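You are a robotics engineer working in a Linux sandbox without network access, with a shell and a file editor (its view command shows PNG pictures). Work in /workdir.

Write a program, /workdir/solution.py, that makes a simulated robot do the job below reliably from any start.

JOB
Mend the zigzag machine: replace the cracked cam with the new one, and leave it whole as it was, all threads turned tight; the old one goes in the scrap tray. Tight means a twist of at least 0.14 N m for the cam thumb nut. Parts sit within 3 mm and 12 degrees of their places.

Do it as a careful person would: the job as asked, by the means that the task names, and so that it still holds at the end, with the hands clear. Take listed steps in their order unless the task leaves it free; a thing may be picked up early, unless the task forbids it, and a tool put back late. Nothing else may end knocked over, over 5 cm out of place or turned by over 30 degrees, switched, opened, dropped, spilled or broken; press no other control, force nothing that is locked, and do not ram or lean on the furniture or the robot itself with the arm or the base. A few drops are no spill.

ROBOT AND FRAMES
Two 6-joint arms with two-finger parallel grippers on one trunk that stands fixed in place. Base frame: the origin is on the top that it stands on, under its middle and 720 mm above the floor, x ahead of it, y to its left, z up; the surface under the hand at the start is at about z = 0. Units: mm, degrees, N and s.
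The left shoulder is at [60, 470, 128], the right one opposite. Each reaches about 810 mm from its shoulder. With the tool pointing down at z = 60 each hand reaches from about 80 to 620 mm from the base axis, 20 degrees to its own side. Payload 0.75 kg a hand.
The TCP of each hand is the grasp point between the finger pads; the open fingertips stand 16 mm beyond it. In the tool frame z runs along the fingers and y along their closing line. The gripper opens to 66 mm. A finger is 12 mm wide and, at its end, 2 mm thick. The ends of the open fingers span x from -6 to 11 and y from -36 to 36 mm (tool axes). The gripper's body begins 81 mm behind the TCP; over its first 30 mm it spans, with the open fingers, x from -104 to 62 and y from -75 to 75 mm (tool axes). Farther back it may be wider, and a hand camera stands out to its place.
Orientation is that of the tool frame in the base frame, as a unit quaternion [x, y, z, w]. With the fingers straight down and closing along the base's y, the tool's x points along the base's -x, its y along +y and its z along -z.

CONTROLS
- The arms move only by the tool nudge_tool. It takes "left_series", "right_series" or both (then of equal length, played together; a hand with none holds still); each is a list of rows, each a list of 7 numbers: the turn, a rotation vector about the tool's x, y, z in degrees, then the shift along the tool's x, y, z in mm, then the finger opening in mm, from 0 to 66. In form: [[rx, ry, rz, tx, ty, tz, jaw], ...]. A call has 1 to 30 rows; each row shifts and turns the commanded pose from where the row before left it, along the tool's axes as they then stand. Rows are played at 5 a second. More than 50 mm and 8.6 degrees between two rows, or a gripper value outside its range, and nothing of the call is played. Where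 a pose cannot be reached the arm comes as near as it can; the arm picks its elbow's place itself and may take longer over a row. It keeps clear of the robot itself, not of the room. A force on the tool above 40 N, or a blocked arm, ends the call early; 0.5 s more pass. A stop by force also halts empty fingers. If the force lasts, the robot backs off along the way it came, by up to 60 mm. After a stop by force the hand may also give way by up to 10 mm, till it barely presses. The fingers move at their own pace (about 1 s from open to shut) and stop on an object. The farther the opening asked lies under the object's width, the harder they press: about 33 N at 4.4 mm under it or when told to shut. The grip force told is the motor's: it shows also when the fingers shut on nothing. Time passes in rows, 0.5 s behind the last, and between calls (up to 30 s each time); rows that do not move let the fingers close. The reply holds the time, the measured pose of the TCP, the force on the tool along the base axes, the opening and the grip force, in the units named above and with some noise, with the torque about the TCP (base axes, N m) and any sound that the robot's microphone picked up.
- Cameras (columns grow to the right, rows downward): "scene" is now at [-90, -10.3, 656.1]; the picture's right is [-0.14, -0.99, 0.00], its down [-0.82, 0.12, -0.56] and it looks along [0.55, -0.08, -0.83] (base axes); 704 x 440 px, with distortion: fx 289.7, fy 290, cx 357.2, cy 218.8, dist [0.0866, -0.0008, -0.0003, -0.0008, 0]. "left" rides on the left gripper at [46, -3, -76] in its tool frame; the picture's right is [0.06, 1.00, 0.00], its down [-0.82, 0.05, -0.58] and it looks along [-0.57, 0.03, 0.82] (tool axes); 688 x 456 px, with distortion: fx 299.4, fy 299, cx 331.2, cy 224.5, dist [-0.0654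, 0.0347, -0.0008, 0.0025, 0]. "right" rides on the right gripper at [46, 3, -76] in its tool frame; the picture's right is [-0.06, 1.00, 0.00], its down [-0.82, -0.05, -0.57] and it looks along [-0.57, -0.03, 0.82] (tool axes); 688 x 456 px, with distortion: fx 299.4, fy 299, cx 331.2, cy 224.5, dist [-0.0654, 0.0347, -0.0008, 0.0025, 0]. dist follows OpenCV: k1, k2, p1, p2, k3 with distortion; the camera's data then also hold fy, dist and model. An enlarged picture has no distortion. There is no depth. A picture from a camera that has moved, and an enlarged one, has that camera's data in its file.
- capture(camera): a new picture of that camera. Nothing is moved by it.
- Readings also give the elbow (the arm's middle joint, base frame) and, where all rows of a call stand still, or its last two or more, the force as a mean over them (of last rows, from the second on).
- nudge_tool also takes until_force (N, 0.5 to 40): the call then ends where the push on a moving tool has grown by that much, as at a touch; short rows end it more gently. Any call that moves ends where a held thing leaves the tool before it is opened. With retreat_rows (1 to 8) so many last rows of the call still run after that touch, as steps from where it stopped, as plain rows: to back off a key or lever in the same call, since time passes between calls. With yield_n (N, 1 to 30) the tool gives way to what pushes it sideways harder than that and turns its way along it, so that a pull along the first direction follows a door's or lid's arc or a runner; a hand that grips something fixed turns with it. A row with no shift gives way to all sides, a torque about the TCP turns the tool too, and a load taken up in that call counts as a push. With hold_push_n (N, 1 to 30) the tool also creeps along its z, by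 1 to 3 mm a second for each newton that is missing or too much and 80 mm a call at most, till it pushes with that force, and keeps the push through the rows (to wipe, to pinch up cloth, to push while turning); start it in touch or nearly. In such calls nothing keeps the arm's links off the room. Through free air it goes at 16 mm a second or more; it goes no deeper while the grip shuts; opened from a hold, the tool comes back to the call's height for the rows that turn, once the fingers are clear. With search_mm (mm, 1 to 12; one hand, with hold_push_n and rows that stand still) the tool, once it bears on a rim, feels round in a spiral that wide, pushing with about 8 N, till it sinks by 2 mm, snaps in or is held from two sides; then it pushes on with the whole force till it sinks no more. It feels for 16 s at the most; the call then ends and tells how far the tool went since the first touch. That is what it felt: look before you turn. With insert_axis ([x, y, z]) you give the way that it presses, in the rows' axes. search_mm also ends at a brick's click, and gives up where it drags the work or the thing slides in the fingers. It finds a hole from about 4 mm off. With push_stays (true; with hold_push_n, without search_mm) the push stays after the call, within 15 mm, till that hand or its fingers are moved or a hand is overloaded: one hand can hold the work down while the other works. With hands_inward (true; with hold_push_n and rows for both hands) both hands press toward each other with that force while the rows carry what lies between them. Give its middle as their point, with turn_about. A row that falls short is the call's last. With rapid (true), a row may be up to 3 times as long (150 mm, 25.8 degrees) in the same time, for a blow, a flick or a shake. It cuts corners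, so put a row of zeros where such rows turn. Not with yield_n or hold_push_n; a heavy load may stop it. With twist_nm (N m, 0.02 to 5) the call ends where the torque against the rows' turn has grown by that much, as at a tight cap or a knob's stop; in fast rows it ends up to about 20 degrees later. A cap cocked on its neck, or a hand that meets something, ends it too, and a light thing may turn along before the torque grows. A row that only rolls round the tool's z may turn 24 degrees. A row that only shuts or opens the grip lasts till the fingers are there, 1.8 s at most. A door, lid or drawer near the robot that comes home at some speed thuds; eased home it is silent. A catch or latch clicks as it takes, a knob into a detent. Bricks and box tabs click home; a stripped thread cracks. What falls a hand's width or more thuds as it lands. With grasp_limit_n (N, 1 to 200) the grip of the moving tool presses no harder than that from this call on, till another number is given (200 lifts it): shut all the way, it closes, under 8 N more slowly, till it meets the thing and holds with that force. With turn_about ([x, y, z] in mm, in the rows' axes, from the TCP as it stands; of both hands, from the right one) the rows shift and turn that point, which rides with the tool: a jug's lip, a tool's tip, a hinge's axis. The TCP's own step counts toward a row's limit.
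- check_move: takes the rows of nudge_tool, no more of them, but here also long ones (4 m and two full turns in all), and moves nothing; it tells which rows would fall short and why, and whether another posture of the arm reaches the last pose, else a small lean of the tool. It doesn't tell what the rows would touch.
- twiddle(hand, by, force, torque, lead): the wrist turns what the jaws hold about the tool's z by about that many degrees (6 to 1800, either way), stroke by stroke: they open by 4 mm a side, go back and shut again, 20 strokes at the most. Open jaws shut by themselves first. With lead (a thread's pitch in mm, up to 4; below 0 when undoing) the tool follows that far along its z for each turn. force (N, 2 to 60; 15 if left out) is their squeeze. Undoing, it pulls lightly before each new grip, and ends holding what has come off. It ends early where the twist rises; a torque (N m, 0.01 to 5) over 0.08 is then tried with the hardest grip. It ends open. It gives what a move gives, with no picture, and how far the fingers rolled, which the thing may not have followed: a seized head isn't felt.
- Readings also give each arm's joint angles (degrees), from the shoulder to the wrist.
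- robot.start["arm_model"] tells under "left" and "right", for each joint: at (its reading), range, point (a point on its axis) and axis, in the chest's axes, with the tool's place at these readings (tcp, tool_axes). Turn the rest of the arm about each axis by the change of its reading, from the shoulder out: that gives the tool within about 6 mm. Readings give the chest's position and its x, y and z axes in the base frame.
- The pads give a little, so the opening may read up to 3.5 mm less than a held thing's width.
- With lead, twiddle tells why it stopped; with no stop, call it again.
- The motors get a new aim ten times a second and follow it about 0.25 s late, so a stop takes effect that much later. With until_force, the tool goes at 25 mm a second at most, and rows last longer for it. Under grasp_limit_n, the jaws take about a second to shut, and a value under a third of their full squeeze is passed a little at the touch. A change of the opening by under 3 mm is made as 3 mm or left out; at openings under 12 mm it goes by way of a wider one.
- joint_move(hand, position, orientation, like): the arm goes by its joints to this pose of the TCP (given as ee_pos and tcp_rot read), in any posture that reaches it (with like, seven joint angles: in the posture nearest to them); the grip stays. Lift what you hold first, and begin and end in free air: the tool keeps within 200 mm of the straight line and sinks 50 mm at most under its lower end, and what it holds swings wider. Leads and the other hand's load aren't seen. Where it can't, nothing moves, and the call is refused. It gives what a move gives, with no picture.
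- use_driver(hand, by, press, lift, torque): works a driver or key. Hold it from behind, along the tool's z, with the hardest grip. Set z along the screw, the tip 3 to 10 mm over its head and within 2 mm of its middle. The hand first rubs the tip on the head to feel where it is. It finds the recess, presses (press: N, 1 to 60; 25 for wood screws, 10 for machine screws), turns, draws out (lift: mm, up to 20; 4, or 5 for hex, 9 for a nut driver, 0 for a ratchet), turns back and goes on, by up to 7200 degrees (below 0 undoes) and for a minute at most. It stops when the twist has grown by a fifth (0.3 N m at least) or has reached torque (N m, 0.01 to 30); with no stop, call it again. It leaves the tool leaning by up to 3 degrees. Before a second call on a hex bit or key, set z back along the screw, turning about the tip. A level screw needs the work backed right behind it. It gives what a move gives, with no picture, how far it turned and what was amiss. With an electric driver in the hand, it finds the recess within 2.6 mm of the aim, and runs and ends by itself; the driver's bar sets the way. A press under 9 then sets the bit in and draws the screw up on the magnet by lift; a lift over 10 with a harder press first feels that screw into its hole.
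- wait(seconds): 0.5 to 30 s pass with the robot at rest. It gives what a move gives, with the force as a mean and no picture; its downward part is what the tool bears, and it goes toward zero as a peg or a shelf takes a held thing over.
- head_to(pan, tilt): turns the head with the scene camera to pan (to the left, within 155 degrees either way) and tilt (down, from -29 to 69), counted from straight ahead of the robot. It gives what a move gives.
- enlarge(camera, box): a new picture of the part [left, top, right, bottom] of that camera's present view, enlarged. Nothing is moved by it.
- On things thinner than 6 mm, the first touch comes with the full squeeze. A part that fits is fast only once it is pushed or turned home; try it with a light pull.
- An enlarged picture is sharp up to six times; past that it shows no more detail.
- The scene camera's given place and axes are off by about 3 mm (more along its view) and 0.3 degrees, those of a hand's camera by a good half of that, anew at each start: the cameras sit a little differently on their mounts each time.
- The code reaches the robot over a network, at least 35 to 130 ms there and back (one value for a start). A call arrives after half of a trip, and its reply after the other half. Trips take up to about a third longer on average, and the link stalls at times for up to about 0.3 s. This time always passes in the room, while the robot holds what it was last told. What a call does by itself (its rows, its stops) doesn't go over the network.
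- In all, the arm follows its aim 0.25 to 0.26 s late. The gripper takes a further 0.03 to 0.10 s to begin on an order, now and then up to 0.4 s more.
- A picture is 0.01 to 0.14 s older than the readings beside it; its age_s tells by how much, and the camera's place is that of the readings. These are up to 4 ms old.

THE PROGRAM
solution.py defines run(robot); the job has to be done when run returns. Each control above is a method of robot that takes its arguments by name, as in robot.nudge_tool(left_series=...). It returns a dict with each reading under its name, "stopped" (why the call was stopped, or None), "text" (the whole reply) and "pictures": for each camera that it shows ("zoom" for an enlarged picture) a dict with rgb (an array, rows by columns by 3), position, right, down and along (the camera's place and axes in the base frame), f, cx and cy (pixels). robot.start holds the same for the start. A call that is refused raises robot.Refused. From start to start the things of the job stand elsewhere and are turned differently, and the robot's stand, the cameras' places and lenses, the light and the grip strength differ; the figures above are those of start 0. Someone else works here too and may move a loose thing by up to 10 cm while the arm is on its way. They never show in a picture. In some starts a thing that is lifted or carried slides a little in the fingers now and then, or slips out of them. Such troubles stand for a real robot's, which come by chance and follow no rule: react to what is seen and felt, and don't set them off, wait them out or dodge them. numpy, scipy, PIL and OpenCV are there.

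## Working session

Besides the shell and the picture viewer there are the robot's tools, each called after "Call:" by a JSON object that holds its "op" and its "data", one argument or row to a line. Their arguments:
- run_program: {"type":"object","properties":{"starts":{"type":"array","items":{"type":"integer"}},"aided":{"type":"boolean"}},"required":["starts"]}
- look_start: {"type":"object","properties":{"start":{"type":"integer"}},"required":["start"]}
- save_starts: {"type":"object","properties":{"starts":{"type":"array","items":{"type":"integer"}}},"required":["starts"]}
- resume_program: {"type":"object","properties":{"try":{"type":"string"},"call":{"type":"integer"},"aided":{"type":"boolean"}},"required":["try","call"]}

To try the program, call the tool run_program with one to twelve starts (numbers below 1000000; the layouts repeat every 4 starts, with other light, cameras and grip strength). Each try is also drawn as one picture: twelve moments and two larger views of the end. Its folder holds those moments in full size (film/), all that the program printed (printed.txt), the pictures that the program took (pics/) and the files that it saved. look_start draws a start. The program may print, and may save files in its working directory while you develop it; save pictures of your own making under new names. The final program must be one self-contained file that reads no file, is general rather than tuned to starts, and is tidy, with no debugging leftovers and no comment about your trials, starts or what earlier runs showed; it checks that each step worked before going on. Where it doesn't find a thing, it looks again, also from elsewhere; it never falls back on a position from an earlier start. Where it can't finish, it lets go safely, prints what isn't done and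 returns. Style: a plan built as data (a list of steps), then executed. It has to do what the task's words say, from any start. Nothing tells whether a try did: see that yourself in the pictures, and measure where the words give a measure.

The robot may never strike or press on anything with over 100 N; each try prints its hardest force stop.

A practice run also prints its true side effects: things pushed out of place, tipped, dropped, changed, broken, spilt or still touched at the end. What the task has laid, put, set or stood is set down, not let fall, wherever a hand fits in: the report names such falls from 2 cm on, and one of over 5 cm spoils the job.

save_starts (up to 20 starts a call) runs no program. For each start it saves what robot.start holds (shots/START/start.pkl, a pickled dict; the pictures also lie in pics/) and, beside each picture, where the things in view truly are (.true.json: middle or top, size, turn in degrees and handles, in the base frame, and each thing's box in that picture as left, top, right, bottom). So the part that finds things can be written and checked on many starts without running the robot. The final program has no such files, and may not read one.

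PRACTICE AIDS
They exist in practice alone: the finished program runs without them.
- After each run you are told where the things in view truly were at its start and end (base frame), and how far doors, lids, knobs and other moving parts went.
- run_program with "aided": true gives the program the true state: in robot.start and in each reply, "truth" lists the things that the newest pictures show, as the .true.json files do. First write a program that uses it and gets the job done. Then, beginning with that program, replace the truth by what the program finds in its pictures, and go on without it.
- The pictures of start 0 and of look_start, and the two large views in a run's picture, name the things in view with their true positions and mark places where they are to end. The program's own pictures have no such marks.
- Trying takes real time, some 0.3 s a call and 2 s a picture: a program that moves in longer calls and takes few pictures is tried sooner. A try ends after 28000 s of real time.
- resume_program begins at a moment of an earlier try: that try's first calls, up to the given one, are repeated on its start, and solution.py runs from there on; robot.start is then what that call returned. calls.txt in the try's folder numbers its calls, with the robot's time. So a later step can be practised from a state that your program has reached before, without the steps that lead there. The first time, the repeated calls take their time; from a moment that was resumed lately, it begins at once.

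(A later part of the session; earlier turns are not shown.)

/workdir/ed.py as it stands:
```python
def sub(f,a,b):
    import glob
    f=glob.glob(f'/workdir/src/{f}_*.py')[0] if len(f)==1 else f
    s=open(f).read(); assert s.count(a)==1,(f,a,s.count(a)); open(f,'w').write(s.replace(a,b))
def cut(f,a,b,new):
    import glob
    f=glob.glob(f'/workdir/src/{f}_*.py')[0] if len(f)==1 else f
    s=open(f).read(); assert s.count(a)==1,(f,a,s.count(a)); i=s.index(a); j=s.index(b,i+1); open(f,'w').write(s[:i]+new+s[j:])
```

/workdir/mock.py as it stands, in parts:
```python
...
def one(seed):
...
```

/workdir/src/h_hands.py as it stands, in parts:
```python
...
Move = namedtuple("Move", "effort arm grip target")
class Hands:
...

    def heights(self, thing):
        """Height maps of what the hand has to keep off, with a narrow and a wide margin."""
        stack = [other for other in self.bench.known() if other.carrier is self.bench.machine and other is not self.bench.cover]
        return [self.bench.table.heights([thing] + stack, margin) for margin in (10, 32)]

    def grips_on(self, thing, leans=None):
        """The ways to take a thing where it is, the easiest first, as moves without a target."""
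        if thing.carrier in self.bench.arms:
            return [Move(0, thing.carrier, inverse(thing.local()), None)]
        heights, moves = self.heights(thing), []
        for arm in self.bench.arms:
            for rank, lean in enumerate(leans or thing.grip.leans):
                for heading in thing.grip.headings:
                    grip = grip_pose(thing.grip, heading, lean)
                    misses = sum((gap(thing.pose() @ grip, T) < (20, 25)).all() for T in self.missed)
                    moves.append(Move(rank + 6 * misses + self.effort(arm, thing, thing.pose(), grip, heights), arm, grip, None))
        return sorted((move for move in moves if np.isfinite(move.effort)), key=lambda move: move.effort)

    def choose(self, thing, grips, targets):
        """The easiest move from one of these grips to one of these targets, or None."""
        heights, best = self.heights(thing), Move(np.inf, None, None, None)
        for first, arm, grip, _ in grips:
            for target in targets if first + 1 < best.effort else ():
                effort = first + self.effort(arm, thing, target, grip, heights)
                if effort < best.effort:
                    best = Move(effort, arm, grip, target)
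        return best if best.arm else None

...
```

```bash
cd /workdir && cat src/i_job.py && tail -40 runs/035_start79/log.txt && ls runs/035_start79
```

```text
# ---------------------------------------------------------------------------- the job

TIGHT = 0.14     # N m
STROKE = 270.0   # how far the wrist turns the nut with one grip
ATTEMPTS = 5
DITHER = [(0, 0), (0, 0), (0, 0), (.7, 0), (-.7, 0), (0, .7), (0, -.7), (1, 1), (-1, -1), (1, -1), (-1, 1)]


class Job:
    """The steps of the plan. Each begins by looking where its thing is, so that it can be tried again."""

    def __init__(self, robot):
        self.bench = Bench(robot)
        self.hands = Hands(self.bench)

    # ------------------------------------------------------------------------ where things are

    def seated(self, thing):
        """Whether a thing sits in its place; a cam on its shaft can only be high by a whole rim, so it has more room."""
        off = inverse(self.bench.machine.pose() @ SEATS[thing.name]) @ thing.pose()
        return (np.linalg.norm(off[:2, 3]) < 3 and abs(off[2, 3]) < (4.5 if thing.body is CAM_BODY else 2.5)
                and tilt_of(off) < 5 and (abs(yaw_of(off)) < 10 or thing is self.bench.nut))

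    def in_tray(self, thing):
        return (abs(transform(inverse(self.bench.tray.pose()), thing.pose()[:3, 3])) < (35, 45, 10)).all()

    def on_machine(self, thing):
        """Whether the head camera shows a lost thing on its seat, or caught over it."""
        bench, seat = self.bench, SEATS[thing.name]
        for height in (seat[2, 3], {bench.cover: DECK_TOP, bench.nut: THREAD_START}.get(thing, SPINDLE_TOP)):
            thing.put(bench.machine, shifted(seat, z=height - seat[2, 3]), UNSURE)
            if bench.see(bench.head, thing, support=CONVINCING):
                return True
        thing.carrier, thing.anchor = None, None
        return False

    def find(self, thing):
        if not (self.bench.spot(thing) or self.bench.scan(thing) or self.hands.peer(thing)):
            raise Trouble(f"the {thing.name} is nowhere to be seen")

    def take_stock(self, thing):
        """With the hands out of the way, looks where this thing and the loose ones are, and where the table is bare."""
        bench = self.bench
        for arm in bench.arms:
            self.hands.rest(arm)
        if bench.cover.carrier is not bench.machine:
            bench.see(bench.head, bench.machine)
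        for other in bench.known():
            if other.carrier is None and other not in (thing, bench.machine) and not bench.still_there(other):
                bench.spot(other)
        if not bench.still_there(thing) and not self.on_machine(thing):
            self.find(thing)
        bench.table = TableMap(bench, bench.head.picture())

    # ------------------------------------------------------------------------ picking and mounting

    def pick(self, thing, move):
        self.hands.reach_for(move.arm, thing, move.grip)
        if thing is self.bench.nut and thing.carrier is self.bench.machine:
            self.undo_nut(move.arm, move.grip)
        else:
            self.hands.take_over(move.arm, thing)
        self.hands.lift(thing)

    def move_aside(self, thing, also_for=None):
        threaded = thing is self.bench.nut and thing.carrier is self.bench.machine
        move = self.hands.choose_aside(thing, (0,) if threaded else None, also_for)
        self.pick(thing, move)
        self.hands.leave(thing, move.target)

    def fetch(self, thing, targets, leans=None):
        """Picks a thing up in a grip that suits one of the targets, which is returned."""
        move = self.hands.choose(thing, self.hands.grips_on(thing, leans), targets)
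        if not move:
            self.move_aside(thing, min(self.bench.arms, key=lambda arm: np.linalg.norm(arm.shoulder - targets[0][:3, 3])))
            raise Trouble(f"the {thing.name} had to be moved to a handier place first")
        self.pick(thing, move)
        return move.target

    def line_up(self, thing, place, within):
        """Brings a held thing to a place given in the machine's axes, by eye."""
        bench, hands, arm = self.bench, self.hands, thing.carrier
        hands.check_hold(thing)
        if thing is bench.cover:
            bench.see(bench.head, thing)
        else:
            bench.see(arm.camera, bench.machine)
        goal = hands.holding(thing, bench.machine.pose() @ place)
        arm.glide(goal, step=5)
        arm.settle(goal, within)

    def mount(self, thing, place, rims):
        """Lowers a held thing onto a place in the machine's axes, past rims given as (x to keep, height)."""
        hands, machine, arm = self.hands, self.bench.machine, thing.carrier
        within = (.6, 2, .5 if thing is self.bench.cover else 1.2)

        def at(x, y, z):
            return shifted(place, x, y, z - place[2, 3])

        clear = STUD_TOP + (27 if thing is self.bench.cover else 15)
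        hands.travel(arm, arm.raised(hands.holding(thing, machine.pose() @ at(0, 0, clear)), 0))
        self.line_up(thing, at(0, 0, clear - 6), (2, 3, 1.5))
        self.line_up(thing, at(rims[0][0], 0, rims[0][1] + 8), (1.5, 3, 1.2))
        for x, rim in rims:
            for dx, dy in DITHER:
                self.line_up(thing, at(x + dx, dy, rim + 3.5), within)
                target, past = machine.pose() @ at(x + dx, dy, rim), max(place[2, 3] - rim + 2, -3)
                if hands.press(thing, target, 8) < past or hands.wiggle(thing, target, 7) < past:
                    break
            else:
                raise Trouble(f"the {thing.name} does not go on")
        for depth in (5, 10):
            hands.press(thing, machine.pose() @ place, depth)
            hands.check_hold(thing)
            if thing.pose()[2, 3] < (machine.pose() @ place)[2, 3] + (3.5 if thing.body is CAM_BODY else 2):
                return
        raise Trouble(f"the {thing.name} does not go all the way down")

    def confirm_seat(self, thing):
        bench = self.bench
        for arm in bench.arms:
            self.hands.rest(arm)
        if not (bench.still_there(thing) and self.seated(thing)):
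            raise Trouble(f"the {thing.name} does not sit in its place")
        thing.put(bench.machine, SEATS[thing.name], ON_SPINDLE)

    # ------------------------------------------------------------------------ the nut

    def encircle_nut(self, arm, wrist):
        """Rolls the open hand to a wrist angle and brings its fingers round the nut anew."""
        nut = self.bench.nut
        arm.set_jaw(nut.grip.opening)
        arm.roll(wrist - arm.wrist())
        arm.settle(upright(*nut.pose()[:3, 3] + (0, 0, 1.5)) @ grip_pose(nut.grip, yaw_of(arm.pose() @ DOWN), 0), (1.5, 2.3, 2.5), 6)

    def stroke(self, arm, angle, **limits):
        """Takes a new grip, turns the nut by this angle (above zero does it up) and looks how high it then stands."""
        nut = self.bench.nut
        self.encircle_nut(arm, -angle / 2)
        self.hands.grasp(arm, nut)
        start = arm.wrist()
        stopped = arm.roll(angle, **limits)
        if not self.hands.grips(arm, nut):
            raise Trouble("the fingers slid off the nut")
        nut.anchor = shifted(nut.anchor, z=PITCH * (start - arm.wrist()) / 360)
        self.bench.belief.loosen(nut.name, (0, 0, .5, 0, 0, 0))
        self.bench.see(arm.camera, nut)
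        return stopped

    def comes_along(self, arm):
        """Whether the hand can rise under a light pull; if not, it goes back."""
        before = arm.pose()
        arm.glide(shifted(before, z=7), step=3)
        if arm.pose()[2, 3] > before[2, 3] + 3:
            return True
        arm.glide(before)
        return False

    def undo_nut(self, arm, grip):
        nut, stopped = self.bench.nut, None
        self.hands.grasp(arm, nut)
        for _ in range(20):
            in_hand = pose((inverse(arm.pose()) @ nut.pose())[:3, 3], inverse(grip)[:3, :3])
            if not stopped and nut.local()[2, 3] > THREAD_START - 2 and self.comes_along(arm):
                nut.put(arm, in_hand, IN_HAND)
                return self.hands.check_hold(nut)
            stopped = self.stroke(arm, -STROKE)
        raise Trouble("the nut does not come off")

    def start_thread(self, nut):
        """Sets the nut on its stud and turns it till it holds against a pull; gives the arm that did so."""
        machine = self.bench.machine
        target = self.fetch(nut, [machine.pose() @ upright(0, 0, THREAD_START, yaw) for yaw in range(0, 360, 15)], (0,))
        arm, place = nut.carrier, inverse(machine.pose()) @ target
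        self.mount(nut, place, [(0, STUD_TOP)])
        nut.put(machine, place, ON_SPINDLE)
        arm.roll(min(120, STROKE / 2 - arm.wrist()))
        in_hand = inverse(arm.pose()) @ nut.pose()
        if self.hands.grips(arm, nut) and self.comes_along(arm):
            nut.put(arm, in_hand, IN_HAND)
            raise Trouble("the nut did not catch its thread")
        return arm

    def tighten(self, arm):
        """Twists the nut till the pads creep; gives the highest twist, less the wrist's own friction."""
        def creep(count):
            twists = []
            for _ in range(count):
                arm.roll(2)
                twists.append(arm.twist())
            return twists

        self.encircle_nut(arm, -10)
        friction = np.mean(creep(8)[1:])
        self.encircle_nut(arm, arm.wrist())
        self.hands.grasp(arm, self.bench.nut)
        return np.convolve(creep(10), np.ones(4) / 4, "valid").max() - friction

    # ------------------------------------------------------------------------ steps

    def survey(self, cover):
        bench, machine = self.bench, self.bench.machine
        for arm in bench.arms:
            bench.calibrate_hand_camera(arm)
            arm.find_command()
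        for y in (0, 250, -250):
            bench.head.turn_to(np.array([260, y, 100.]))
            if machine.anchor is not None or bench.search(bench.head, cover, (100, y - 250), (500, y + 250), SEATS["cover"][2, 3]):
                break
        else:
            raise Trouble("the machine is nowhere to be seen")
        machine.put(None, cover.pose() @ inverse(SEATS["cover"]), (3, 3, .4, .1, .1, 1))
        cover.put(machine, SEATS["cover"], (.6, .6, .3, .1, .1, .2))
        for name in ("cracked cam", "scallop cam", "nut"):
            bench.things[name].put(machine, SEATS[name], ON_SPINDLE)
        bench.face_machine()
        bench.see(bench.head, cover)
        self.find(bench.things["new cam"])
        self.find(bench.tray)

    def take_off(self, thing):
        self.take_stock(thing)
        if on_deck(thing.pose()):
            self.move_aside(thing)

    def scrap(self, cam):
        bench, hands, tray = self.bench, self.hands, self.bench.tray
        if tray.anchor is None:
            self.find(tray)
        self.take_stock(cam)
        if tray.anchor is None:
            raise Trouble("the tray is out of sight")
        if self.in_tray(cam):
            return
        target = self.fetch(cam, [tray.pose() @ upright(0, 0, TRAY_FLOOR, yaw) for yaw in range(0, 360, 20)])
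        arm = cam.carrier
        hands.travel(arm, hands.holding(cam, shifted(target, z=110)))
        self.bench.belief.loosen(tray.name, (2, 2, 0, 0, 0, 2))
        if not bench.follow(arm.camera, tray, (8, 8, 0, 0, 0, 5)):
            raise Trouble("the tray is not where it was")
        target[:2, 3] = tray.top()[:2]
        arm.glide(hands.holding(cam, shifted(target, z=30)))
        hands.set_down(cam, target)
        hands.rest(arm)
        if not (bench.still_there(tray) and bench.still_there(cam) and self.in_tray(cam)):
            raise Trouble("the cracked cam does not show in the tray")

    def put_on(self, thing):
        machine, seat = self.bench.machine, SEATS[thing.name]
        self.take_stock(thing)
        if not self.seated(thing):
            rims = [(0, DECK_TOP)] if thing is self.bench.cover else [(-.8, STUD_TOP), (0, SPINDLE_TOP)]
            self.fetch(thing, [machine.pose() @ shifted(seat, z=rims[0][1] - seat[2, 3])])
            self.mount(thing, seat, rims)
            self.hands.let_go(thing, machine, UNSURE)
        self.confirm_seat(thing)

    def screw_on(self, nut):
        hands = self.hands
        self.take_stock(nut)
        if nut.carrier is self.bench.machine and nut.local()[2, 3] < THREAD_START - 3:
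            _, arm, grip, _ = hands.choose_aside(nut, (0,))
            hands.reach_for(arm, nut, grip)
        else:
            arm = self.start_thread(nut)
        for _ in range(18):
            left = (nut.local()[2, 3] - SEATS["nut"][2, 3]) * 360 / PITCH
            if left > 270:
                self.stroke(arm, min(left - 170, STROKE), twist_nm=.12)
            elif self.stroke(arm, 140, pace=5, twist_nm=.08) or left < -150:
                twist = self.tighten(arm)
                if twist > TIGHT + .04:
                    break
        else:
            raise Trouble("the nut does not get tight")
        print(f"the nut holds a twist of {twist:.2f} N m")
        arm.set_jaw(nut.grip.opening)
        self.confirm_seat(nut)

    # ------------------------------------------------------------------------ when a step fails

    def free_hand(self, arm):
        """Leaves what the hand holds in a safe place and draws the hand back."""
        hands, load = self.hands, self.hands.load(arm)
        if load and arm.opening() < 5:
            load.lose()
        elif load:
            try:
                hands.lift(load)
            except Trouble:
                hands.let_go(load, self.bench.machine if on_deck(load.pose()) else None, UNSURE)
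            else:
                hands.leave(load, hands.choose_aside(load).target)
        elif arm.jaw == 0 and arm.opening() > 5:
            arm.set_jaw(min(66, arm.opening() + 14))
        hands.rest(arm)

    def free_hands(self):
        for arm in self.bench.arms:
            for _ in range(3):
                try:
                    self.free_hand(arm)
                    break
                except Trouble as trouble:
                    print(f"while freeing the {arm.side} hand: {trouble}")

    def carry_out(self, step):
        for _ in range(ATTEMPTS):
            try:
                step.action(self, self.bench.things[step.thing])
                return True
            except Trouble as trouble:
                print(f"{step.text}: {trouble}")
                self.free_hands()
        return False


Step = namedtuple("Step", "action thing text")
PLAN = [
    Step(Job.survey, "cover", "find the machine, the new cam and the tray"),
    Step(Job.take_off, "cover", "take the cover off"),
    Step(Job.take_off, "nut", "undo the thumb nut"),
    Step(Job.take_off, "scallop cam", "take the scallop cam off"),
    Step(Job.scrap, "cracked cam", "lay the cracked cam in the scrap tray"),
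    Step(Job.put_on, "new cam", "fit the new cam"),
    Step(Job.put_on, "scallop cam", "put the scallop cam back"),
    Step(Job.screw_on, "nut", "screw the thumb nut on tight"),
    Step(Job.put_on, "cover", "put the cover back"),
    Step(Job.scrap, "cracked cam", "see that the cracked cam still lies in the tray"),
]


def run(robot):
    job = Job(robot)
    for number, step in enumerate(PLAN):
        if not job.carry_out(step):
            print("Not done: " + "; ".join(rest.text for rest in PLAN[number:]) + ".")
            return
    print("Done: the new cam is in, the machine is whole and the cracked cam lies in the tray.")
[310] choose scallop cam None cpu 0.0
[310] choose scallop cam None cpu 0.0
[310] choose scallop cam None cpu 0.0
[310] choose scallop cam None cpu 0.0
[310] choose scallop cam None cpu 0.0
[310] choose scallop cam None cpu 0.0
[310] choose scallop cam None cpu 0.0
[310] PRINT put the scallop cam back: no hand can bring the scallop cam to a free place
[310] === STEP 6 put the scallop cam back t 411.6 cpu 51
[311]   see#116 machine by scene: ok  sup 1.00 n 100 sh [1. 1. 1.] step [-0.  0. -0.  0.  0.  0.] m2 0.2 -> [194.6   3.3  -0.4] yaw -0.2 tilt 0.1 
[312]   see#117 cover by scene: ok  sup 0.91 n 103 sh [0.91 0.88] step [ 0.1  0.  -0.1 -0.  -0.  -0. ] m2 0.1 -> [509.7 428.2  -0.8] yaw 30.2 tilt 0.1 TRUE [508.0, 429.0, 40.0] yaw 30.0 tilt 0 z [0.0, 80.0]
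[313]   see#118 nut by scene: ok  sup 1.00 n 44 sh [1. 1.] step [ 0.  0.  0. -0. -0.  0.] m2 0.0 -> [ 227.2 -381.6    0.1] yaw 0.0 tilt 0.1 TRUE [228.0, -380.0, 6.0] yaw 133.0 tilt 0 z [0.0, 12.0]
[314]   see#119 cracked cam by scene: ok  sup 0.95 n 58 sh [0.92 1.   1.  ] step [-0.   0.   0.1 -0.  -0.   0. ] m2 0.1 -> [ 146.1 -258.7    4.5] yaw -20.1 tilt 0.2 TRUE [147.0, -257.0, 12.0] yaw -20.0 tilt 0 z [4.0, 20.0]
[315]   see#120 tray by scene: ok  sup 1.00 n 80 sh [1.] step [ 0. -0. -0.  0. -0. -0.] m2 0.0 -> [ 144.7 -262.1   -0.3] yaw -0.1 tilt 0.2 TRUE [145.0, -260.0, 13.0] yaw 0.0 tilt 0 z [0.0, 25.0]
[316]   see#121 scallop cam by scene: ok  sup 0.96 n 59 sh [0.94 1.   1.  ] step [ 0.  -0.   0.1  0.  -0.   0. ] m2 0.0 -> [ 286.7 -251.7    0.4] yaw -160.5 tilt 0.1 TRUE [287.0, -250.0, 8.0] yaw 200.0 tilt 0 z [0.0, 16.0]
[317] choose scallop cam None cpu 0.0
[317] choose scallop cam None cpu 0.0
[317] choose scallop cam None cpu 0.0
[317] choose scallop cam None cpu 0.0
[317] choose scallop cam None cpu 0.0
[317] choose scallop cam None cpu 0.0
[317] choose scallop cam None cpu 0.0
[317] choose scallop cam None cpu 0.0
[317] choose scallop cam None cpu 0.0
[317] choose scallop cam None cpu 0.0
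[317] choose scallop cam None cpu 0.0
[317] choose scallop cam None cpu 0.0
[317] choose scallop cam None cpu 0.0
[317] choose scallop cam None cpu 0.0
[317] choose scallop cam None cpu 0.0
[317] choose scallop cam None cpu 0.0
[317] choose scallop cam None cpu 0.0
[317] choose scallop cam None cpu 0.0
[317] choose scallop cam None cpu 0.0
[317] choose scallop cam None cpu 0.0
[317] choose scallop cam None cpu 0.0
[317] choose scallop cam None cpu 0.0
[317] PRINT put the scallop cam back: no hand can bring the scallop cam to a free place
[317] PRINT NOT done put the scallop cam back
[317] cpu 51.362189448
calls.pkl
calls.txt
film
film.png
fits.pkl
log.txt
map01.png
map02.png
map03.png
map04.png
map05.png
map06.png
map07.png
map08.png
map09.png
map10.png
pics
plays.pkl
printed.txt
snaps.pkl
solution.py
```

```bash
cd /workdir && cat src/a_head.py src/g_bench.py
```

```text
"""Mend the zigzag machine: swap the cracked cam for the new one and close the machine again.

Lengths are in mm and angles in degrees. A pose is a 4 x 4 matrix; a thing's origin is the middle of
its foot, with z up. The arms' readings are some degrees off, so every picture of a known shape is
also used to calibrate the camera and the arm that took it.
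"""
from collections import namedtuple

import cv2
import numpy as np
from scipy import ndimage
from scipy.spatial.transform import Rotation


# ---------------------------------------------------------------------------- poses

def pose(place=(0, 0, 0), axes=None):
    T = np.eye(4)
    T[:3, 3] = place
    if axes is not None:
        T[:3, :3] = axes
    return T


def from_vector(x):
    """The pose with shift x[:3] and rotation vector x[3:]."""
    return pose(x[:3], cv2.Rodrigues(np.radians(np.array(x[3:], float)))[0])


def to_vector(T):
    return np.r_[T[:3, 3], Rotation.from_matrix(T[:3, :3]).as_rotvec(degrees=True)]


def inverse(T):
    return pose(-T[:3, :3].T @ T[:3, 3], T[:3, :3].T)


def transform(T, points):
    return np.asarray(points, float) @ T[:3, :3].T + T[:3, 3]


def upright(x, y, z=0.0, yaw=0.0):
    return from_vector([x, y, z, 0, 0, yaw])


def between(A, B, share):
    """The pose that lies this share of the straight way from A to B."""
    return A @ from_vector(share * to_vector(inverse(A) @ B))


def gap(A, B):
    """How far apart two poses are, in mm and in degrees."""
    return np.linalg.norm(to_vector(inverse(A) @ B).reshape(2, 3), axis=1)


def shifted(T, x=0.0, y=0.0, z=0.0):
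    """T moved along the base's axes."""
    return pose((x, y, z)) @ T


def yaw_of(T):
    return np.degrees(np.arctan2(T[1, 0] - T[0, 1], T[0, 0] + T[1, 1]))


def tilt_of(T):
    return np.degrees(np.arccos(np.clip(T[2, 2], -1, 1)))


def wrapped(angle):
    return (angle + 180) % 360 - 180


def unit(v):
    return v / np.linalg.norm(v, axis=-1, keepdims=True)


def derivative(function, x, step=0.01):
    """How the pose function(x) shifts and turns, in its own axes, with each element of x."""
    back = inverse(function(x))
    return np.array([to_vector(back @ function(x + step * e)) for e in np.eye(len(x))]).T / step


# ---------------------------------------------------------------------------- looking

# Spreads of a thing's place (mm) and turn (degrees).
ON_TABLE = (4, 4, .4, .2, .2, 8)
ON_SPINDLE = (.3, .3, .4, .4, .4, 3)
IN_HAND = (1.5, .8, 1.5, 2, 2, 3)
UNSURE = (2, 2, 3, 1.5, 1.5, 6)

CONVINCING = .77  # the support that a fit needs where it is only a guess that the thing is there
WORK_AREA = np.array([[-40, -560], [600, 560]])
POLE = solid(ring(48, 12), 0, 300)


class TableMap:
    """Which cells of the table are bare, and how high the things on it stand."""

    CELL, CORNER, UNKNOWN = 8.0, np.array([-200, -720]), 280

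    def __init__(self, bench, view):
        self.bench = bench
        self.points = grid(np.arange(112), np.arange(180), [0]).reshape(112, 180, 3) * self.CELL + [*self.CORNER, 0]
        self.bases = [shifted_body(solid(ring(radius, 12), 0, height), arm.shoulder)
                      for arm in bench.arms for radius, height in ((116, 12), (80, 90), (65, 200))] + [POLE]
        to_camera = inverse(bench.head.pose())
        view.hidden[:] = 0
        for body in self.bodies():
            view.hide(transform(to_camera, body), 3)
        pixels = view.pixels(transform(to_camera, self.points))
        red, _, blue = np.moveaxis(colours(view.soft, pixels), -1, 0)
        blueness, shown = (blue - red) / (blue + red + 10), view.shows(pixels)
        self.bare = shown & (blueness > .45 * np.percentile(blueness[shown], 80))
        self.unknown = ndimage.binary_opening(shown & ~self.bare, iterations=2)

    def bodies(self, without=()):
        things = [thing for thing in self.bench.known() if thing not in without and not isinstance(thing.carrier, Arm)]
        return self.bases + [transform(thing.pose(), body) for thing in things for body in thing.body]

    def cells(self, points):
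        index = np.round((points[..., :2] - self.CORNER) / self.CELL).astype(int)
        return tuple(np.moveaxis(np.clip(index, 0, np.array(self.bare.shape) - 1), -1, 0))

    def heights(self, without, margin):
        """The height of all but these things, each grown sideways by the margin."""
        heights = self.unknown * np.float32(self.UNKNOWN)
        for body in self.bodies(without):
            outline = cv2.convexHull(np.int32(self.cells(body)[::-1]).T.copy())
            heights = np.maximum(heights, cv2.fillConvexPoly(np.zeros_like(heights), outline, float(body[:, 2].max())))
        return cv2.dilate(heights, cv2.getStructuringElement(cv2.MORPH_ELLIPSE, (2 * round(margin / self.CELL) + 1,) * 2))

    def give_up(self, point):
        """Counts the table round a point as taken."""
        self.bare &= np.linalg.norm(self.points[..., :2] - point[:2], axis=-1) > 30

    def room(self):
        """For each cell, how far it is to the nearest one that is not bare."""
        return ndimage.distance_transform_edt(self.bare) * self.CELL


def shifted_body(body, place):
    return body + [place[0], place[1], 0]


class Bench:
    """The robot's arms and cameras and the things on the table."""

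    def __init__(self, robot):
        self.link, self.belief = Link(robot), Belief()
        self.head = HeadCamera(self.link, self.belief)
        self.arms = [Arm(self.link, self.belief, side) for side in ("left", "right")]
        self.things = {name: Thing(self.belief, name, *model) for name, *model in (
            ("machine", DECK, [solid(box(a[0], b[0], a[1], b[1]), a[2], b[2]) for a, b in MACHINE_BOXES]),
            ("cover", COVER, [solid(box(-45, 45, -143, 143), 0, 63), solid(box(-7, 7, -40, 40), 63, 80)], COVER_GRIP),
            ("nut", NUT, [solid(ring(11.2, 12), 0, NUT_HEIGHT)], NUT_GRIP),
            ("scallop cam", SCALLOP_CAM, CAM_BODY, CAM_GRIP),
            ("cracked cam", CRACKED_CAM, CAM_BODY, CAM_GRIP),
            ("new cam", NEW_CAM, CAM_BODY, CAM_GRIP),
            ("tray", TRAY, [solid(box(-50, 50, -60, 60), 0, 25)]))}
        self.machine, self.cover, self.nut, self.tray = (self.things[k] for k in ("machine", "cover", "nut", "tray"))
        self.table = None

    def known(self):
        return [thing for thing in self.things.values() if thing.anchor is not None]

    def blockers(self, camera, thing):
        """Convex bodies that may stand between the camera and the thing."""
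        bodies = []
        for arm in self.arms:
            tool = arm.pose()
            if camera in (self.head, arm.camera):
                bodies += [transform(tool, body) for body in finger_bodies(arm.opening())]
            if camera is self.head:
                pivots = arm.chain.pivots(arm.chain.links(arm.joints))
                ball = solid(ring(38, 6), -30, 30)
                bodies += [transform(tool, HAND_POINTS)] + [np.vstack([a + ball, b + ball]) for a, b in zip(pivots, pivots[1:])]
        if thing is self.machine:
            bodies.append(transform(thing.pose(), SHAFT_BLOCKS))
        level = DECK_TOP if thing is self.machine else thing.top()[2]
        if DECK_TOP < level < STUD_TOP - 2:
            bodies.append(transform(self.machine.pose(), solid(ring(5, 8), level, STUD_TOP)))
        for other in self.known():
            covered = self.cover.carrier is self.machine and other.carrier is self.machine and other is not self.cover
            if other not in (thing, thing.carrier, self.tray) and not covered and other.top()[2] > level + 2:
                bodies += [transform(other.pose(), body) for body in other.body]
        return bodies

    def close_up(self, camera, thing):
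        spread = self.belief.spread(lambda: inverse(camera.pose()) @ thing.pose())[1]
        border = solid(box(-1, 1, -1, 1), -1, 1) * (6 + 2.5 * np.sqrt(np.diag(spread)[:3].max()))
        outline = solid(box(-41, 41, -86, 191), DECK_TOP, STUD_TOP) if thing is self.machine else np.vstack(thing.body)
        return camera.picture((transform(thing.pose(), outline)[:, None] + border).reshape(-1, 3),
                              6 if camera is self.head else 2.5)

    def match(self, camera, view, thing):
        """Fits the thing's shape to the view, starting from where the thing is believed to be."""
        view.hidden[:] = 0
        for body in self.blockers(camera, thing):
            view.hide(transform(inverse(camera.pose()), body))

        def measure():
            return inverse(camera.pose()) @ thing.pose()

        return measure, fit_shape(view, thing.shape, measure(), self.belief.spread(measure)[1])

    def see(self, camera, thing, view=None, support=0.0):
        """Whether the thing shows about where it is believed to be; if so, the belief is refined."""
        measure, fit = self.match(camera, view or self.close_up(camera, thing), thing)
        seen = fit.good and fit.support > support
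        if seen:
            self.belief.learn(measure, fit)
        return seen

    def follow(self, camera, thing, sigma):
        """Like see, for a thing that may have shifted: a second look allows for so much more spread."""
        if self.see(camera, thing):
            return True
        self.belief.loosen(thing.name, sigma)
        return self.see(camera, thing)

    def calibrate_hand_camera(self, arm):
        def measure():
            return inverse(arm.camera.pose()) @ arm.pose()

        fit = fit_shape(arm.camera.picture(), finger_edges(arm.opening()), measure(), self.belief.spread(measure)[1])
        if fit.good:
            self.belief.learn(measure, fit)

    def examine(self, camera, thing, place, sigma):
        """Takes a close look at a place (x, y, z, yaw) where the thing may stand."""
        thing.put(None, upright(*place), sigma)
        view = self.close_up(camera, thing)
        if thing.body is CAM_BODY:
            fit = self.match(camera, view, thing)[1]
            x, y, _ = (camera.pose() @ fit.pose)[:3, 3]
            places = grid([x], [y], [place[2]], np.arange(0, 360, 12))
            fits = [Fit(view, thing.shape, inverse(camera.pose()) @ upright(*p), np.diag(np.square(sigma)), np.zeros(6)) for p in places]
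            thing.put(None, upright(*places[np.argmax([fit.merit for fit in fits])]), sigma)
        return self.see(camera, thing, view, CONVINCING)

    def search(self, camera, thing, low, high, z=0.0):
        """Looks for a thing that stands at height z anywhere between these corners."""
        step = thing.shape[0].depth * .8
        yaws = np.arange(-90, 90, 5 if thing is self.cover else 12) if thing in (self.cover, self.tray) else [0]
        places = grid(np.arange(low[0], high[0], step), np.arange(low[1], high[1], step), [z], yaws)
        reach = np.abs(np.vstack(thing.body)[:, :2]).max()
        view = camera.picture(solid(box(low[0] - reach, high[0] + reach, low[1] - reach, high[1] + reach), z, z + thing.height))
        for other in self.known():
            if other not in (thing, self.tray) and other.top()[2] > z + 5 and (other is not self.machine or z < DECK_TOP):
                for body in other.body:
                    view.hide(transform(inverse(camera.pose()) @ other.pose(), body))
        for place in best_places(view, thing.shape[:1], camera.pose(), places, 4 * step, 4):
            if self.examine(camera, thing, place, (step, step, *ON_TABLE[2:])):
                return True
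        thing.anchor = None
        return False

    def search_near(self, camera, thing, point, radius, z=0.0):
        return self.search(camera, thing, point[:2] - radius, point[:2] + radius, z)

    def face_machine(self):
        self.head.turn_to(self.machine.top() * [1, 1, .4] + [60, 60, 0])

    def still_there(self, thing):
        """Whether the head camera shows a thing where it was left; if not, it counts as lost."""
        if thing.anchor is not None:
            self.belief.loosen(thing.name, (1, 1, .5 if thing.carrier else 0, 0, 0, 1))
            if not self.see(self.head, thing):
                thing.lose()
        return thing.anchor is not None

    def spot(self, thing):
        """Looks for a lost thing on the table with the head camera: round where it was, then all over."""
        near = thing.last_seen is not None and self.search_near(self.head, thing, thing.last_seen, 130)
        return near or self.search(self.head, thing, *WORK_AREA)

    def scan(self, thing):
        """Looks for a lost thing more closely: in the tray, on the deck, and over the table with the head turned."""
        if thing not in (self.cover, self.tray):
            if self.tray.anchor is not None and self.search_near(self.head, thing, self.tray.top(), 55, TRAY_FLOOR):
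                return True
            deck = transform(self.machine.pose(), solid(box(-40, 40, -85, 190), 0, 0))
            if self.cover.carrier is not self.machine and self.search(self.head, thing, deck.min(0), deck.max(0), DECK_TOP):
                return True
        found = False
        for y in (280, -280):
            if not found:
                self.head.turn_to(np.array([250, y, 0.]))
                found = any(self.search(self.head, thing, corner, corner + (330, 290)) for corner in grid((-40, 280), (y - 280, y)))
        self.face_machine()
        return found
```

View /workdir/runs/035_start79/map07.png

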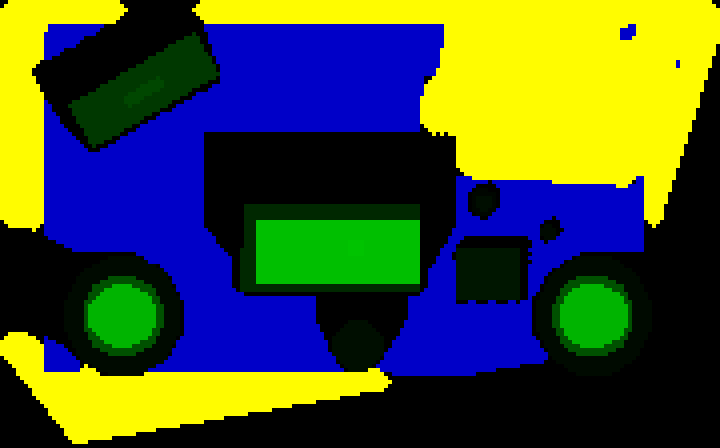

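```bash
cd /workdir && cat off.py dev/hooks.py mk.py
```

```text
"""offline job from a snapshot"""
import os; os.environ['OMP_NUM_THREADS']='1'; os.environ['OPENBLAS_NUM_THREADS']='1'
from tl import *
import zlib,sys
exec(''.join(open(f).read() for f in sorted(glob.glob('/workdir/src/*.py'))))
def restore(run,label):
    s=pickle.loads(zlib.decompress(pickle.load(open(f'/workdir/runs/{run}/snaps.pkl','rb'))[label]))
    class R: start=s['start']
    job=Job(R); b=job.bench; b.link.readings.update(s['readings']); b.belief.__dict__.update(s['belief']); b.head.given=s['given']
    for a,d in zip(b.arms,s['arms']): a.__dict__.update(d)
    who={None:None,**b.things,**{a.side:a for a in b.arms}}
    for n,d in s['things'].items(): b.things[n].__dict__.update({**d,'carrier':who[d['carrier']]})
    C=pickle.load(open(f'/workdir/runs/{run}/calls.pkl','rb')); Z=sorted(glob.glob(f'/workdir/runs/{run}/pics/*zoom.png')); E=[(i,c[1]) for i,c in enumerate(C) if c[0]=='enlarge']
    k=next(n for n,(i,a) in enumerate(E) if i>=s['call'] and a['camera']=='scene' and a['box'][2]-a['box'][0]>700)
    view=View(load(Z[k])); b.table=TableMap(b,view); return job,view

# ======================= development hooks (not part of the final program)
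import builtins, pickle, time, base64, zlib
np.set_printoptions(precision=2, suppress=True, linewidth=220)
_log = open('log.txt', 'w'); _fits = []; _calls = []; _state = {}; _snaps = {}
def log(*a): builtins.print(f"[{len(_calls):3d}]", *a, file=_log, flush=True)
def print(*a): log('PRINT', *a); builtins.print(*a)
def v6(T): return np.r_[T[:3, 3], yaw_of(T), tilt_of(T)]
_call = Link.call
def call(self, control, **k):
    try: r = _call(self, control, **k)
    except Trouble as e: log('REFUSED', e); raise
    _calls.append((control, k, {a: b for a, b in r.items() if a != 'pictures'}))
    if 'truth' in r: _state['truth'] = {t['name']: t for t in r['truth'] if 'centre' in t}
    if r.get('stopped'): log('STOPPED', control, r['stopped'])
    odd = [l for l in r['text'].split('\n') if not l.startswith(('left_', 'right_', 'chest', 'head pan', 'clock', 'left joints allow', 'right joints allow', 'stops so far'))]
    if odd and control != 'enlarge': log('NOTE', control, {a: b for a, b in k.items() if 'series' not in a}, '|', ' ; '.join(odd))
    return r
Link.call = call
_NAMES = {'cover': 'top cover', 'nut': 'cam thumb nut', 'tray': 'scrap tray'}
def truth(name):
    t = _state.get('truth', {}).get(_NAMES.get(name, name))
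    return f"TRUE {t['centre']} yaw {t['yaw'] + 90} tilt {t['tilt']} z {t['foot_top_z']}" if t else ''
_picture = Camera.picture
def picture(self, *a, **k):
    v = _picture(self, *a, **k); v.number = sum(c[0] == 'enlarge' for c in _calls) - 1; return v
Camera.picture = picture
_match = Bench.match
def match(self, camera, view, thing):
    t = time.process_time(); measure, fit = _match(self, camera, view, thing); guess = measure(); S = self.belief.spread(measure)[1]
    _fits.append(dict(call=len(_calls), zoom=view.number, camera=camera.name, thing=thing.name, guess=guess, S=S, pose=fit.pose, good=fit.good, support=fit.support, hidden=np.packbits(view.hidden), held=isinstance(thing.carrier, Arm), on=getattr(thing.carrier, 'name', None), world=camera.pose()))
    _state['fit'] = f"  see#{len(_fits) - 1} {thing.name} by {camera.name}: {'ok ' if fit.good else 'BAD'} sup {fit.support:.2f} n {fit.count} sh {np.array(fit.shares)} step {fit.step.round(1)} m2 {fit.step @ np.linalg.solve(S, fit.step):.1f}"
    return measure, fit
Bench.match = match
_see = Bench.see
def see(self, camera, thing, *a, **k):
    r = _see(self, camera, thing, *a, **k); T = thing.pose()
    log(_state['fit'], f"-> {T[:3, 3].round(1)} yaw {yaw_of(T):.1f} tilt {tilt_of(T):.1f}" if r else '', truth(thing.name))
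    return r
Bench.see = see
def _wrap(name):
    old = getattr(Arm, name)
    def new(self, *path, **k):
        r = old(self, *path, **k); R = self.link.readings; T = self.pose() @ TIPS; s = self.side
        extra = f"miss {(T[:3, 3] - (path[-1] @ TIPS)[:3, 3]).round(1)} {to_vector(T @ inverse(path[-1] @ TIPS))[3:].round(1)}" if np.ndim(path[-1]) == 2 else f"{np.round(path)} {k} -> {r} T {R[s + '_torque']}"
        log(f"  {s[0]} {name} t={R['clock']:.0f} tips {T[:3, 3].round(1)} {extra} q {np.round(self.joints).astype(int)} F {R[s + '_contact_force']} jaw {self.opening()}/{R[s + '_grasp_force']}")
        return r
    setattr(Arm, name, new)
for _n in ('glide', 'trim', 'roll', 'set_jaw'): _wrap(_n)
_tm = TableMap.__init__
def _tminit(self, *a):
    _tm(self, *a); n = _state['maps'] = _state.get('maps', 0) + 1
    cv2.imwrite(f'map{n:02d}.png', np.dstack([self.bare * 200, self.heights([], 0) * .9, self.unknown * 255]).astype('u1')[::-1, ::-1].repeat(4, 0).repeat(4, 1))
TableMap.__init__ = _tminit
_choose = Hands.choose
def choose(self, thing, *a, **k):
    t = time.process_time(); r = _choose(self, thing, *a, **k)
    log('choose', thing.name, r and (round(r.effort, 1), r.arm.side, 'az', round(yaw_of(thing.pose() @ r.grip @ DOWN)), 'lean', round(tilt_of(r.grip @ DOWN)), v6(r.target)), f'cpu {time.process_time() - t:.1f}'); return r
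Hands.choose = choose
_press = Hands.press
def press(self, thing, target, depth):
    r = _press(self, thing, target, depth); log('PRESS', thing.name, 'to', target[2, 3].round(1), 'depth', depth, '->', round(r, 1), truth(thing.name)); return r
Hands.press = press
_wiggle = Hands.wiggle
def wiggle(self, thing, target, depth):
    r = _wiggle(self, thing, target, depth); log('WIGGLE', thing.name, 'to', target[2, 3].round(1), 'depth', depth, '->', round(r, 1), truth(thing.name)); return r
Hands.wiggle = wiggle
_plays = []; _play = Arm.play
def play(self, aims):
    import sys
    before, droop = self.joints, self.droop; _play(self, aims)
    _plays.append(dict(call=len(_calls), side=self.side, aims=np.array(aims), before=before, after=self.joints, droop=droop, jaw=self.jaw, stack=[sys._getframe(k).f_code.co_name for k in range(1, 5)], F=self.link.readings[self.side + '_contact_force']))
Arm.play = play
def _lean(start):
    s = {k: v for k, v in start.items() if k != 'pictures'}
    s['pictures'] = {k: {**p, 'rgb': np.zeros_like(p['rgb'])} for k, p in start['pictures'].items()}; return s
def snap(job, label):
    b = job.bench; who = lambda c: None if c is None else getattr(c, 'side', None) or c.name
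    _snaps[label] = zlib.compress(pickle.dumps(dict(call=len(_calls) + _state.get('base', 0), start=_state['start'], readings={k: v for k, v in b.link.readings.items() if k != 'pictures'}, belief=dict(b.belief.__dict__), given=b.head.given,
        arms=[{k: getattr(a, k) for k in ('joints', 'command', 'droop', 'jaw')} for a in b.arms],
        things={n: {**{k: v for k, v in t.__dict__.items() if k not in ('belief', 'shape', 'body', 'grip')}, 'carrier': who(t.carrier)} for n, t in b.things.items()},
        job={k: v for k, v in job.__dict__.items() if k not in ('bench', 'hands')})))
    log('=== SNAP', label, 'call', len(_calls) + _state.get('base', 0))
_jobinit = Job.__init__
def _init(self, robot):
    if RESUME is None:
        _state['start'] = _lean(robot.start); return _jobinit(self, robot)
    s = pickle.loads(zlib.decompress(base64.b64decode(RESUME))); _state['start'] = s['start']; _state['base'] = s['call']
    class Stand:
        start = s['start']
        def __getattr__(_, k): return getattr(robot, k)
    _jobinit(self, Stand()); b = self.bench; b.link.readings.update(s['readings']); b.belief.__dict__.update(s['belief']); b.head.given = s['given']; self.__dict__.update(s['job'])
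    log('resumed: clock', s['readings']['clock'], robot.start.get('clock'), s['readings']['left_ee_pos'], robot.start.get('left_ee_pos'))
    for a, d in zip(b.arms, s['arms']): a.__dict__.update(d)
    who = {None: None, **b.things, **{a.side: a for a in b.arms}}
    for n, d in s['things'].items(): b.things[n].__dict__.update({**d, 'carrier': who[d['carrier']]})
Job.__init__ = _init
def _step(i, f, text):
    def g(job, *a):
        if str(i) not in _snaps: snap(job, str(i))
        log('=== STEP', i, text, 't', job.bench.link.readings['clock'], 'cpu', round(time.process_time())); return f(job, *a)
    return g
PLAN[:] = [Step(_step(i, p[0], p[-1]), *p[1:]) for i, p in enumerate(PLAN)][FIRST:LAST]
_run = run
def run(robot):
    import traceback
    try: (experiment if 'experiment' in globals() else _run)(robot)
    except Exception: log(traceback.format_exc()); builtins.print(traceback.format_exc()[-600:])
    finally:
        pickle.dump(_fits, open('fits.pkl', 'wb')); pickle.dump(_calls, open('calls.pkl', 'wb')); pickle.dump(_snaps, open('snaps.pkl', 'wb')); pickle.dump(_plays, open('plays.pkl', 'wb')); log('cpu', time.process_time())
#!/usr/bin/env python3
"""mk.py [run label [last [extra file]]] - builds solution.py with development hooks; 'final' builds it without."""
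import sys,glob,pickle,base64,zlib,py_compile
src=''.join(open(f).read() for f in sorted(glob.glob('/workdir/src/*.py'))); a=sys.argv[1:]+[None]*4
if a[0]!='final':
    res,first=None,0
    if a[0] and a[0]!='-':
        z=pickle.load(open(glob.glob(f'/workdir/runs/{a[0]}*/snaps.pkl')[0],'rb'))[a[1]]; res=base64.b64encode(z).decode(); first=int(a[1]) if a[1].isdigit() else 0
        print('resume at call',pickle.loads(zlib.decompress(z))['call'])
    src+=f"\nRESUME, FIRST, LAST = {res!r}, {first}, {int(a[2]) if a[2] and a[2]!='-' else None}\n"+(open(a[3]).read() if a[3] else '')+open('/workdir/dev/hooks.py').read()
open('/workdir/solution.py','w').write(src); py_compile.compile('/workdir/solution.py',doraise=True); print('built',src.count('\n'))
```

```bash
cd /workdir && cat > /tmp/e.py <<'EOF'
from ed import *
sub('h', '''    def heights(self, thing):
        """Height maps of what the hand has to keep off, with a narrow and a wide margin."""''', '''    def heights(self, thing, margin):
        """Height maps of what the hand has to keep off: with the margin that it needs, and with an ample one."""''')
sub('h', "return [self.bench.table.heights([thing] + stack, margin) for margin in (10, 32)]", "return [self.bench.table.heights([thing] + stack, size) for size in (margin, 32)]")
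sub('h', "heights, moves = self.heights(thing), []", "heights, moves = self.heights(thing, 8), []")
sub('h', '''        """The easiest move from one of these grips to one of these targets, or None."""
        heights, best = self.heights(thing), Move(np.inf, None, None, None)''', '''        """The easiest move from one of these grips to one of these targets, with room to spare there; or None."""
        heights, best = self.heights(thing, 24), Move(np.inf, None, None, None)''')
EOF
python3 /tmp/e.py && cat mock.py | head -80 && nproc
```

```text
"""dry run of the plan on made-up layouts: perfect kinematics, perfect sight; reports reach trouble and collisions"""
from off import *
import multiprocessing as mp, traceback, builtins, collections
S=pickle.loads(zlib.decompress(pickle.load(open('/workdir/runs/029_start50/snaps.pkl','rb'))['1']))
W={}
def inside(hull_eq,P,m=0): return ((P@hull_eq[:,:3].T+hull_eq[:,3])<m).all(1)
from scipy.spatial import ConvexHull
def obstacles(b,arm):
    O={'leaflet':W['leaflet'],'pole':POLE}
    for t in b.things.values():
        if t.name in('machine','cover','tray') and not isinstance(t.carrier,Arm) and t.anchor is not None:
            for k,body in enumerate(t.body[:1] if t.name=='cover' else t.body): O[t.name+str(k)]=transform(t.pose(),body)
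    return {k:ConvexHull(v).equations for k,v in O.items()}
def play(self,aims):
    b=W['job'].bench; O=obstacles(b,self); load=W['job'].hands.load(self)
    for q in aims:
        if abs(q-self.joints).max()>40: W['notes'].add(f'jump {abs(q-self.joints).argmax()} in {W["step"]}')
        self.joints=q; T=self.pose(); tips=(T@TIPS)[:3,3]
        P=np.vstack([tips+s*(transform(T,HAND_POINTS)-tips) for s in(.5,.75,1)]); e,w=self.chain.pivots(self.chain.links(q))[[2,4]]
        for k,eq in O.items():
            if inside(eq,P).any():
                W['notes'].add(f'hand hits {k} in {W["step"]}'); d=(P@eq[:,:3].T+eq[:,3]).max(1)
                if os.environ.get('V'): builtins.print('   hit',k,'depth',-d.min().round(),'point',HAND_POINTS[d.argmin()%len(HAND_POINTS)],'at',P[d.argmin()].round(),'tips',tips.round(),'tilt',round(tilt_of(T@DOWN)),q.round(),[f.name for f in traceback.extract_stack()[-7:-1]])
            if inside(eq,np.linspace(e,w,10),35).any(): W['notes'].add(f'forearm hits {k} in {W["step"]}')
            if load and k in('leaflet','pole') and inside(eq,transform(load.pose(),np.vstack(load.body))).any(): W['notes'].add(f'load hits {k} in {W["step"]}')
        if load and W['travel']:
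            body=np.vstack(load.body); foot=body[body[:,2]==0]; foot=np.vstack([np.linspace(a,c,12) for a,c in zip(foot,np.roll(foot,1,0))]); foot=transform(load.pose(),foot)
            stack=ConvexHull(transform(b.machine.pose(),solid(ring(23 if load.name in('cover','nut') else 4,8),190,245 if load.name=='cover' else 233 if load.name=='nut' else 243))).equations
            for k,eq in list(O.items())+[('stack',stack)]:
                if k[:4]!='tray' and inside(eq,foot).any(): W['notes'].add(f'load hits {k} in {W["step"]}')
        if P[:,2].min()<0: W['notes'].add('hand in table')
_travel=Arm.travel
def travel(s,*a):
    W['travel']=True
    try: _travel(s,*a)
    finally: W['travel']=False
Arm.travel=travel
_pick=Job.pick
def pick(s,thing,move):
    W['moves'].append(f"{move.arm.side[0]}{tilt_of(move.grip@DOWN):.0f}>({move.target[0,3]:.0f},{move.target[1,3]:.0f})"); _pick(s,thing,move)
Job.pick=pick
Arm.play=play; Arm.aim=lambda s,g,st:g; Arm.find_command=lambda s:None; Arm.opening=lambda s:getattr(s,'_open',66)
def set_jaw(s,o):
    s.jaw=o; b=W['job'].bench; tips=(s.pose()@TIPS)[:3,3]
    t=min((t for t in b.known() if t.grip),key=lambda t:np.linalg.norm(transform(t.pose(),[0,0,t.grip.height])-tips)); s._open=o or t.grip.width; return s._open
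Arm.set_jaw=set_jaw
def roll(s,a,pace=0,**k):
    s.joints=s.joints+np.r_[0,0,0,0,0,a*np.sign(s.chain.axes[5]@s.chain.tool[:3,2])]; return 'x' if k and W['job'].bench.nut.local()[2,3]<233.2 else None
Arm.roll=roll; Job.tighten=lambda s,a:.3
def along(s,arm):
    before=arm.pose(); arm.glide(shifted(before,z=7),step=3)
    if W['step']=='undo the thumb nut': return True
    arm.glide(before); return False
Job.comes_along=along
Bench.see=lambda *a,**k:True; Bench.calibrate_hand_camera=lambda *a:None; HeadCamera.turn_to=lambda *a:None; HeadCamera.picture=lambda *a,**k:None
def search(s,cam,thing,*a): thing.put(None,W[thing.name],ON_TABLE); return True
Bench.search=search
def press(s,thing,target,depth):
    floor=(s.bench.machine.pose()@SEATS[thing.name])[2,3] if target[2,3]>100 else target[2,3]
    if thing.name=='nut' and floor>100: floor=THREAD_START
    z=max(target[2,3]-depth,floor); thing.carrier.glide(s.holding(thing,shifted(target,z=z-target[2,3])),step=3); return z-target[2,3]
Hands.press=press
_tm=TableMap.__init__; _paint=None
def tminit(s,bench,view):
    class V(View):
        def __init__(v): pass
    v=V(); L=bench.head.lens; v.f,v.centre=L.f,L.centre; v.hidden=np.zeros_like(L.hidden); to=inverse(bench.head.pose())
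    def mask(body): v.hidden[:]=0; v.hide(transform(to,body),0); return v.hidden>0
    im=np.full(L.rgb.shape,120,np.float32); im[mask(solid(box(-50,650,-630,630),0,0))]=(60,90,140); im[mask(W['leaflet'])]=200
    v.rgb=v.soft=im; _tm(s,bench,v)
TableMap.__init__=tminit
def face(s):
    x,y,z=s.machine.top()*[1,1,.4]+[60,60,0]-s.head.given[:3,3]; pan=np.degrees(np.arctan2(y,x)); tilt=min(68,np.degrees(np.arctan2(-z,np.hypot(x,y))))
    s.head.given=pose(s.head.given[:3,3],(from_vector([0,0,0,0,0,pan])@from_vector([0,0,0,0,tilt,0]))[:3,:3]@np.array([[0,0,1],[-1,0,0],[0,-1,0]]))
Bench.face_machine=face
import off
def _p(*a):
    e=sys.exc_info()[2]; where='/'.join(f.name for f in traceback.extract_tb(e)[1:]) if e else ''
    if 'twist' not in a[0]: W['said'].append(' '.join(a)+' @'+where)
off.print=_p
2
```

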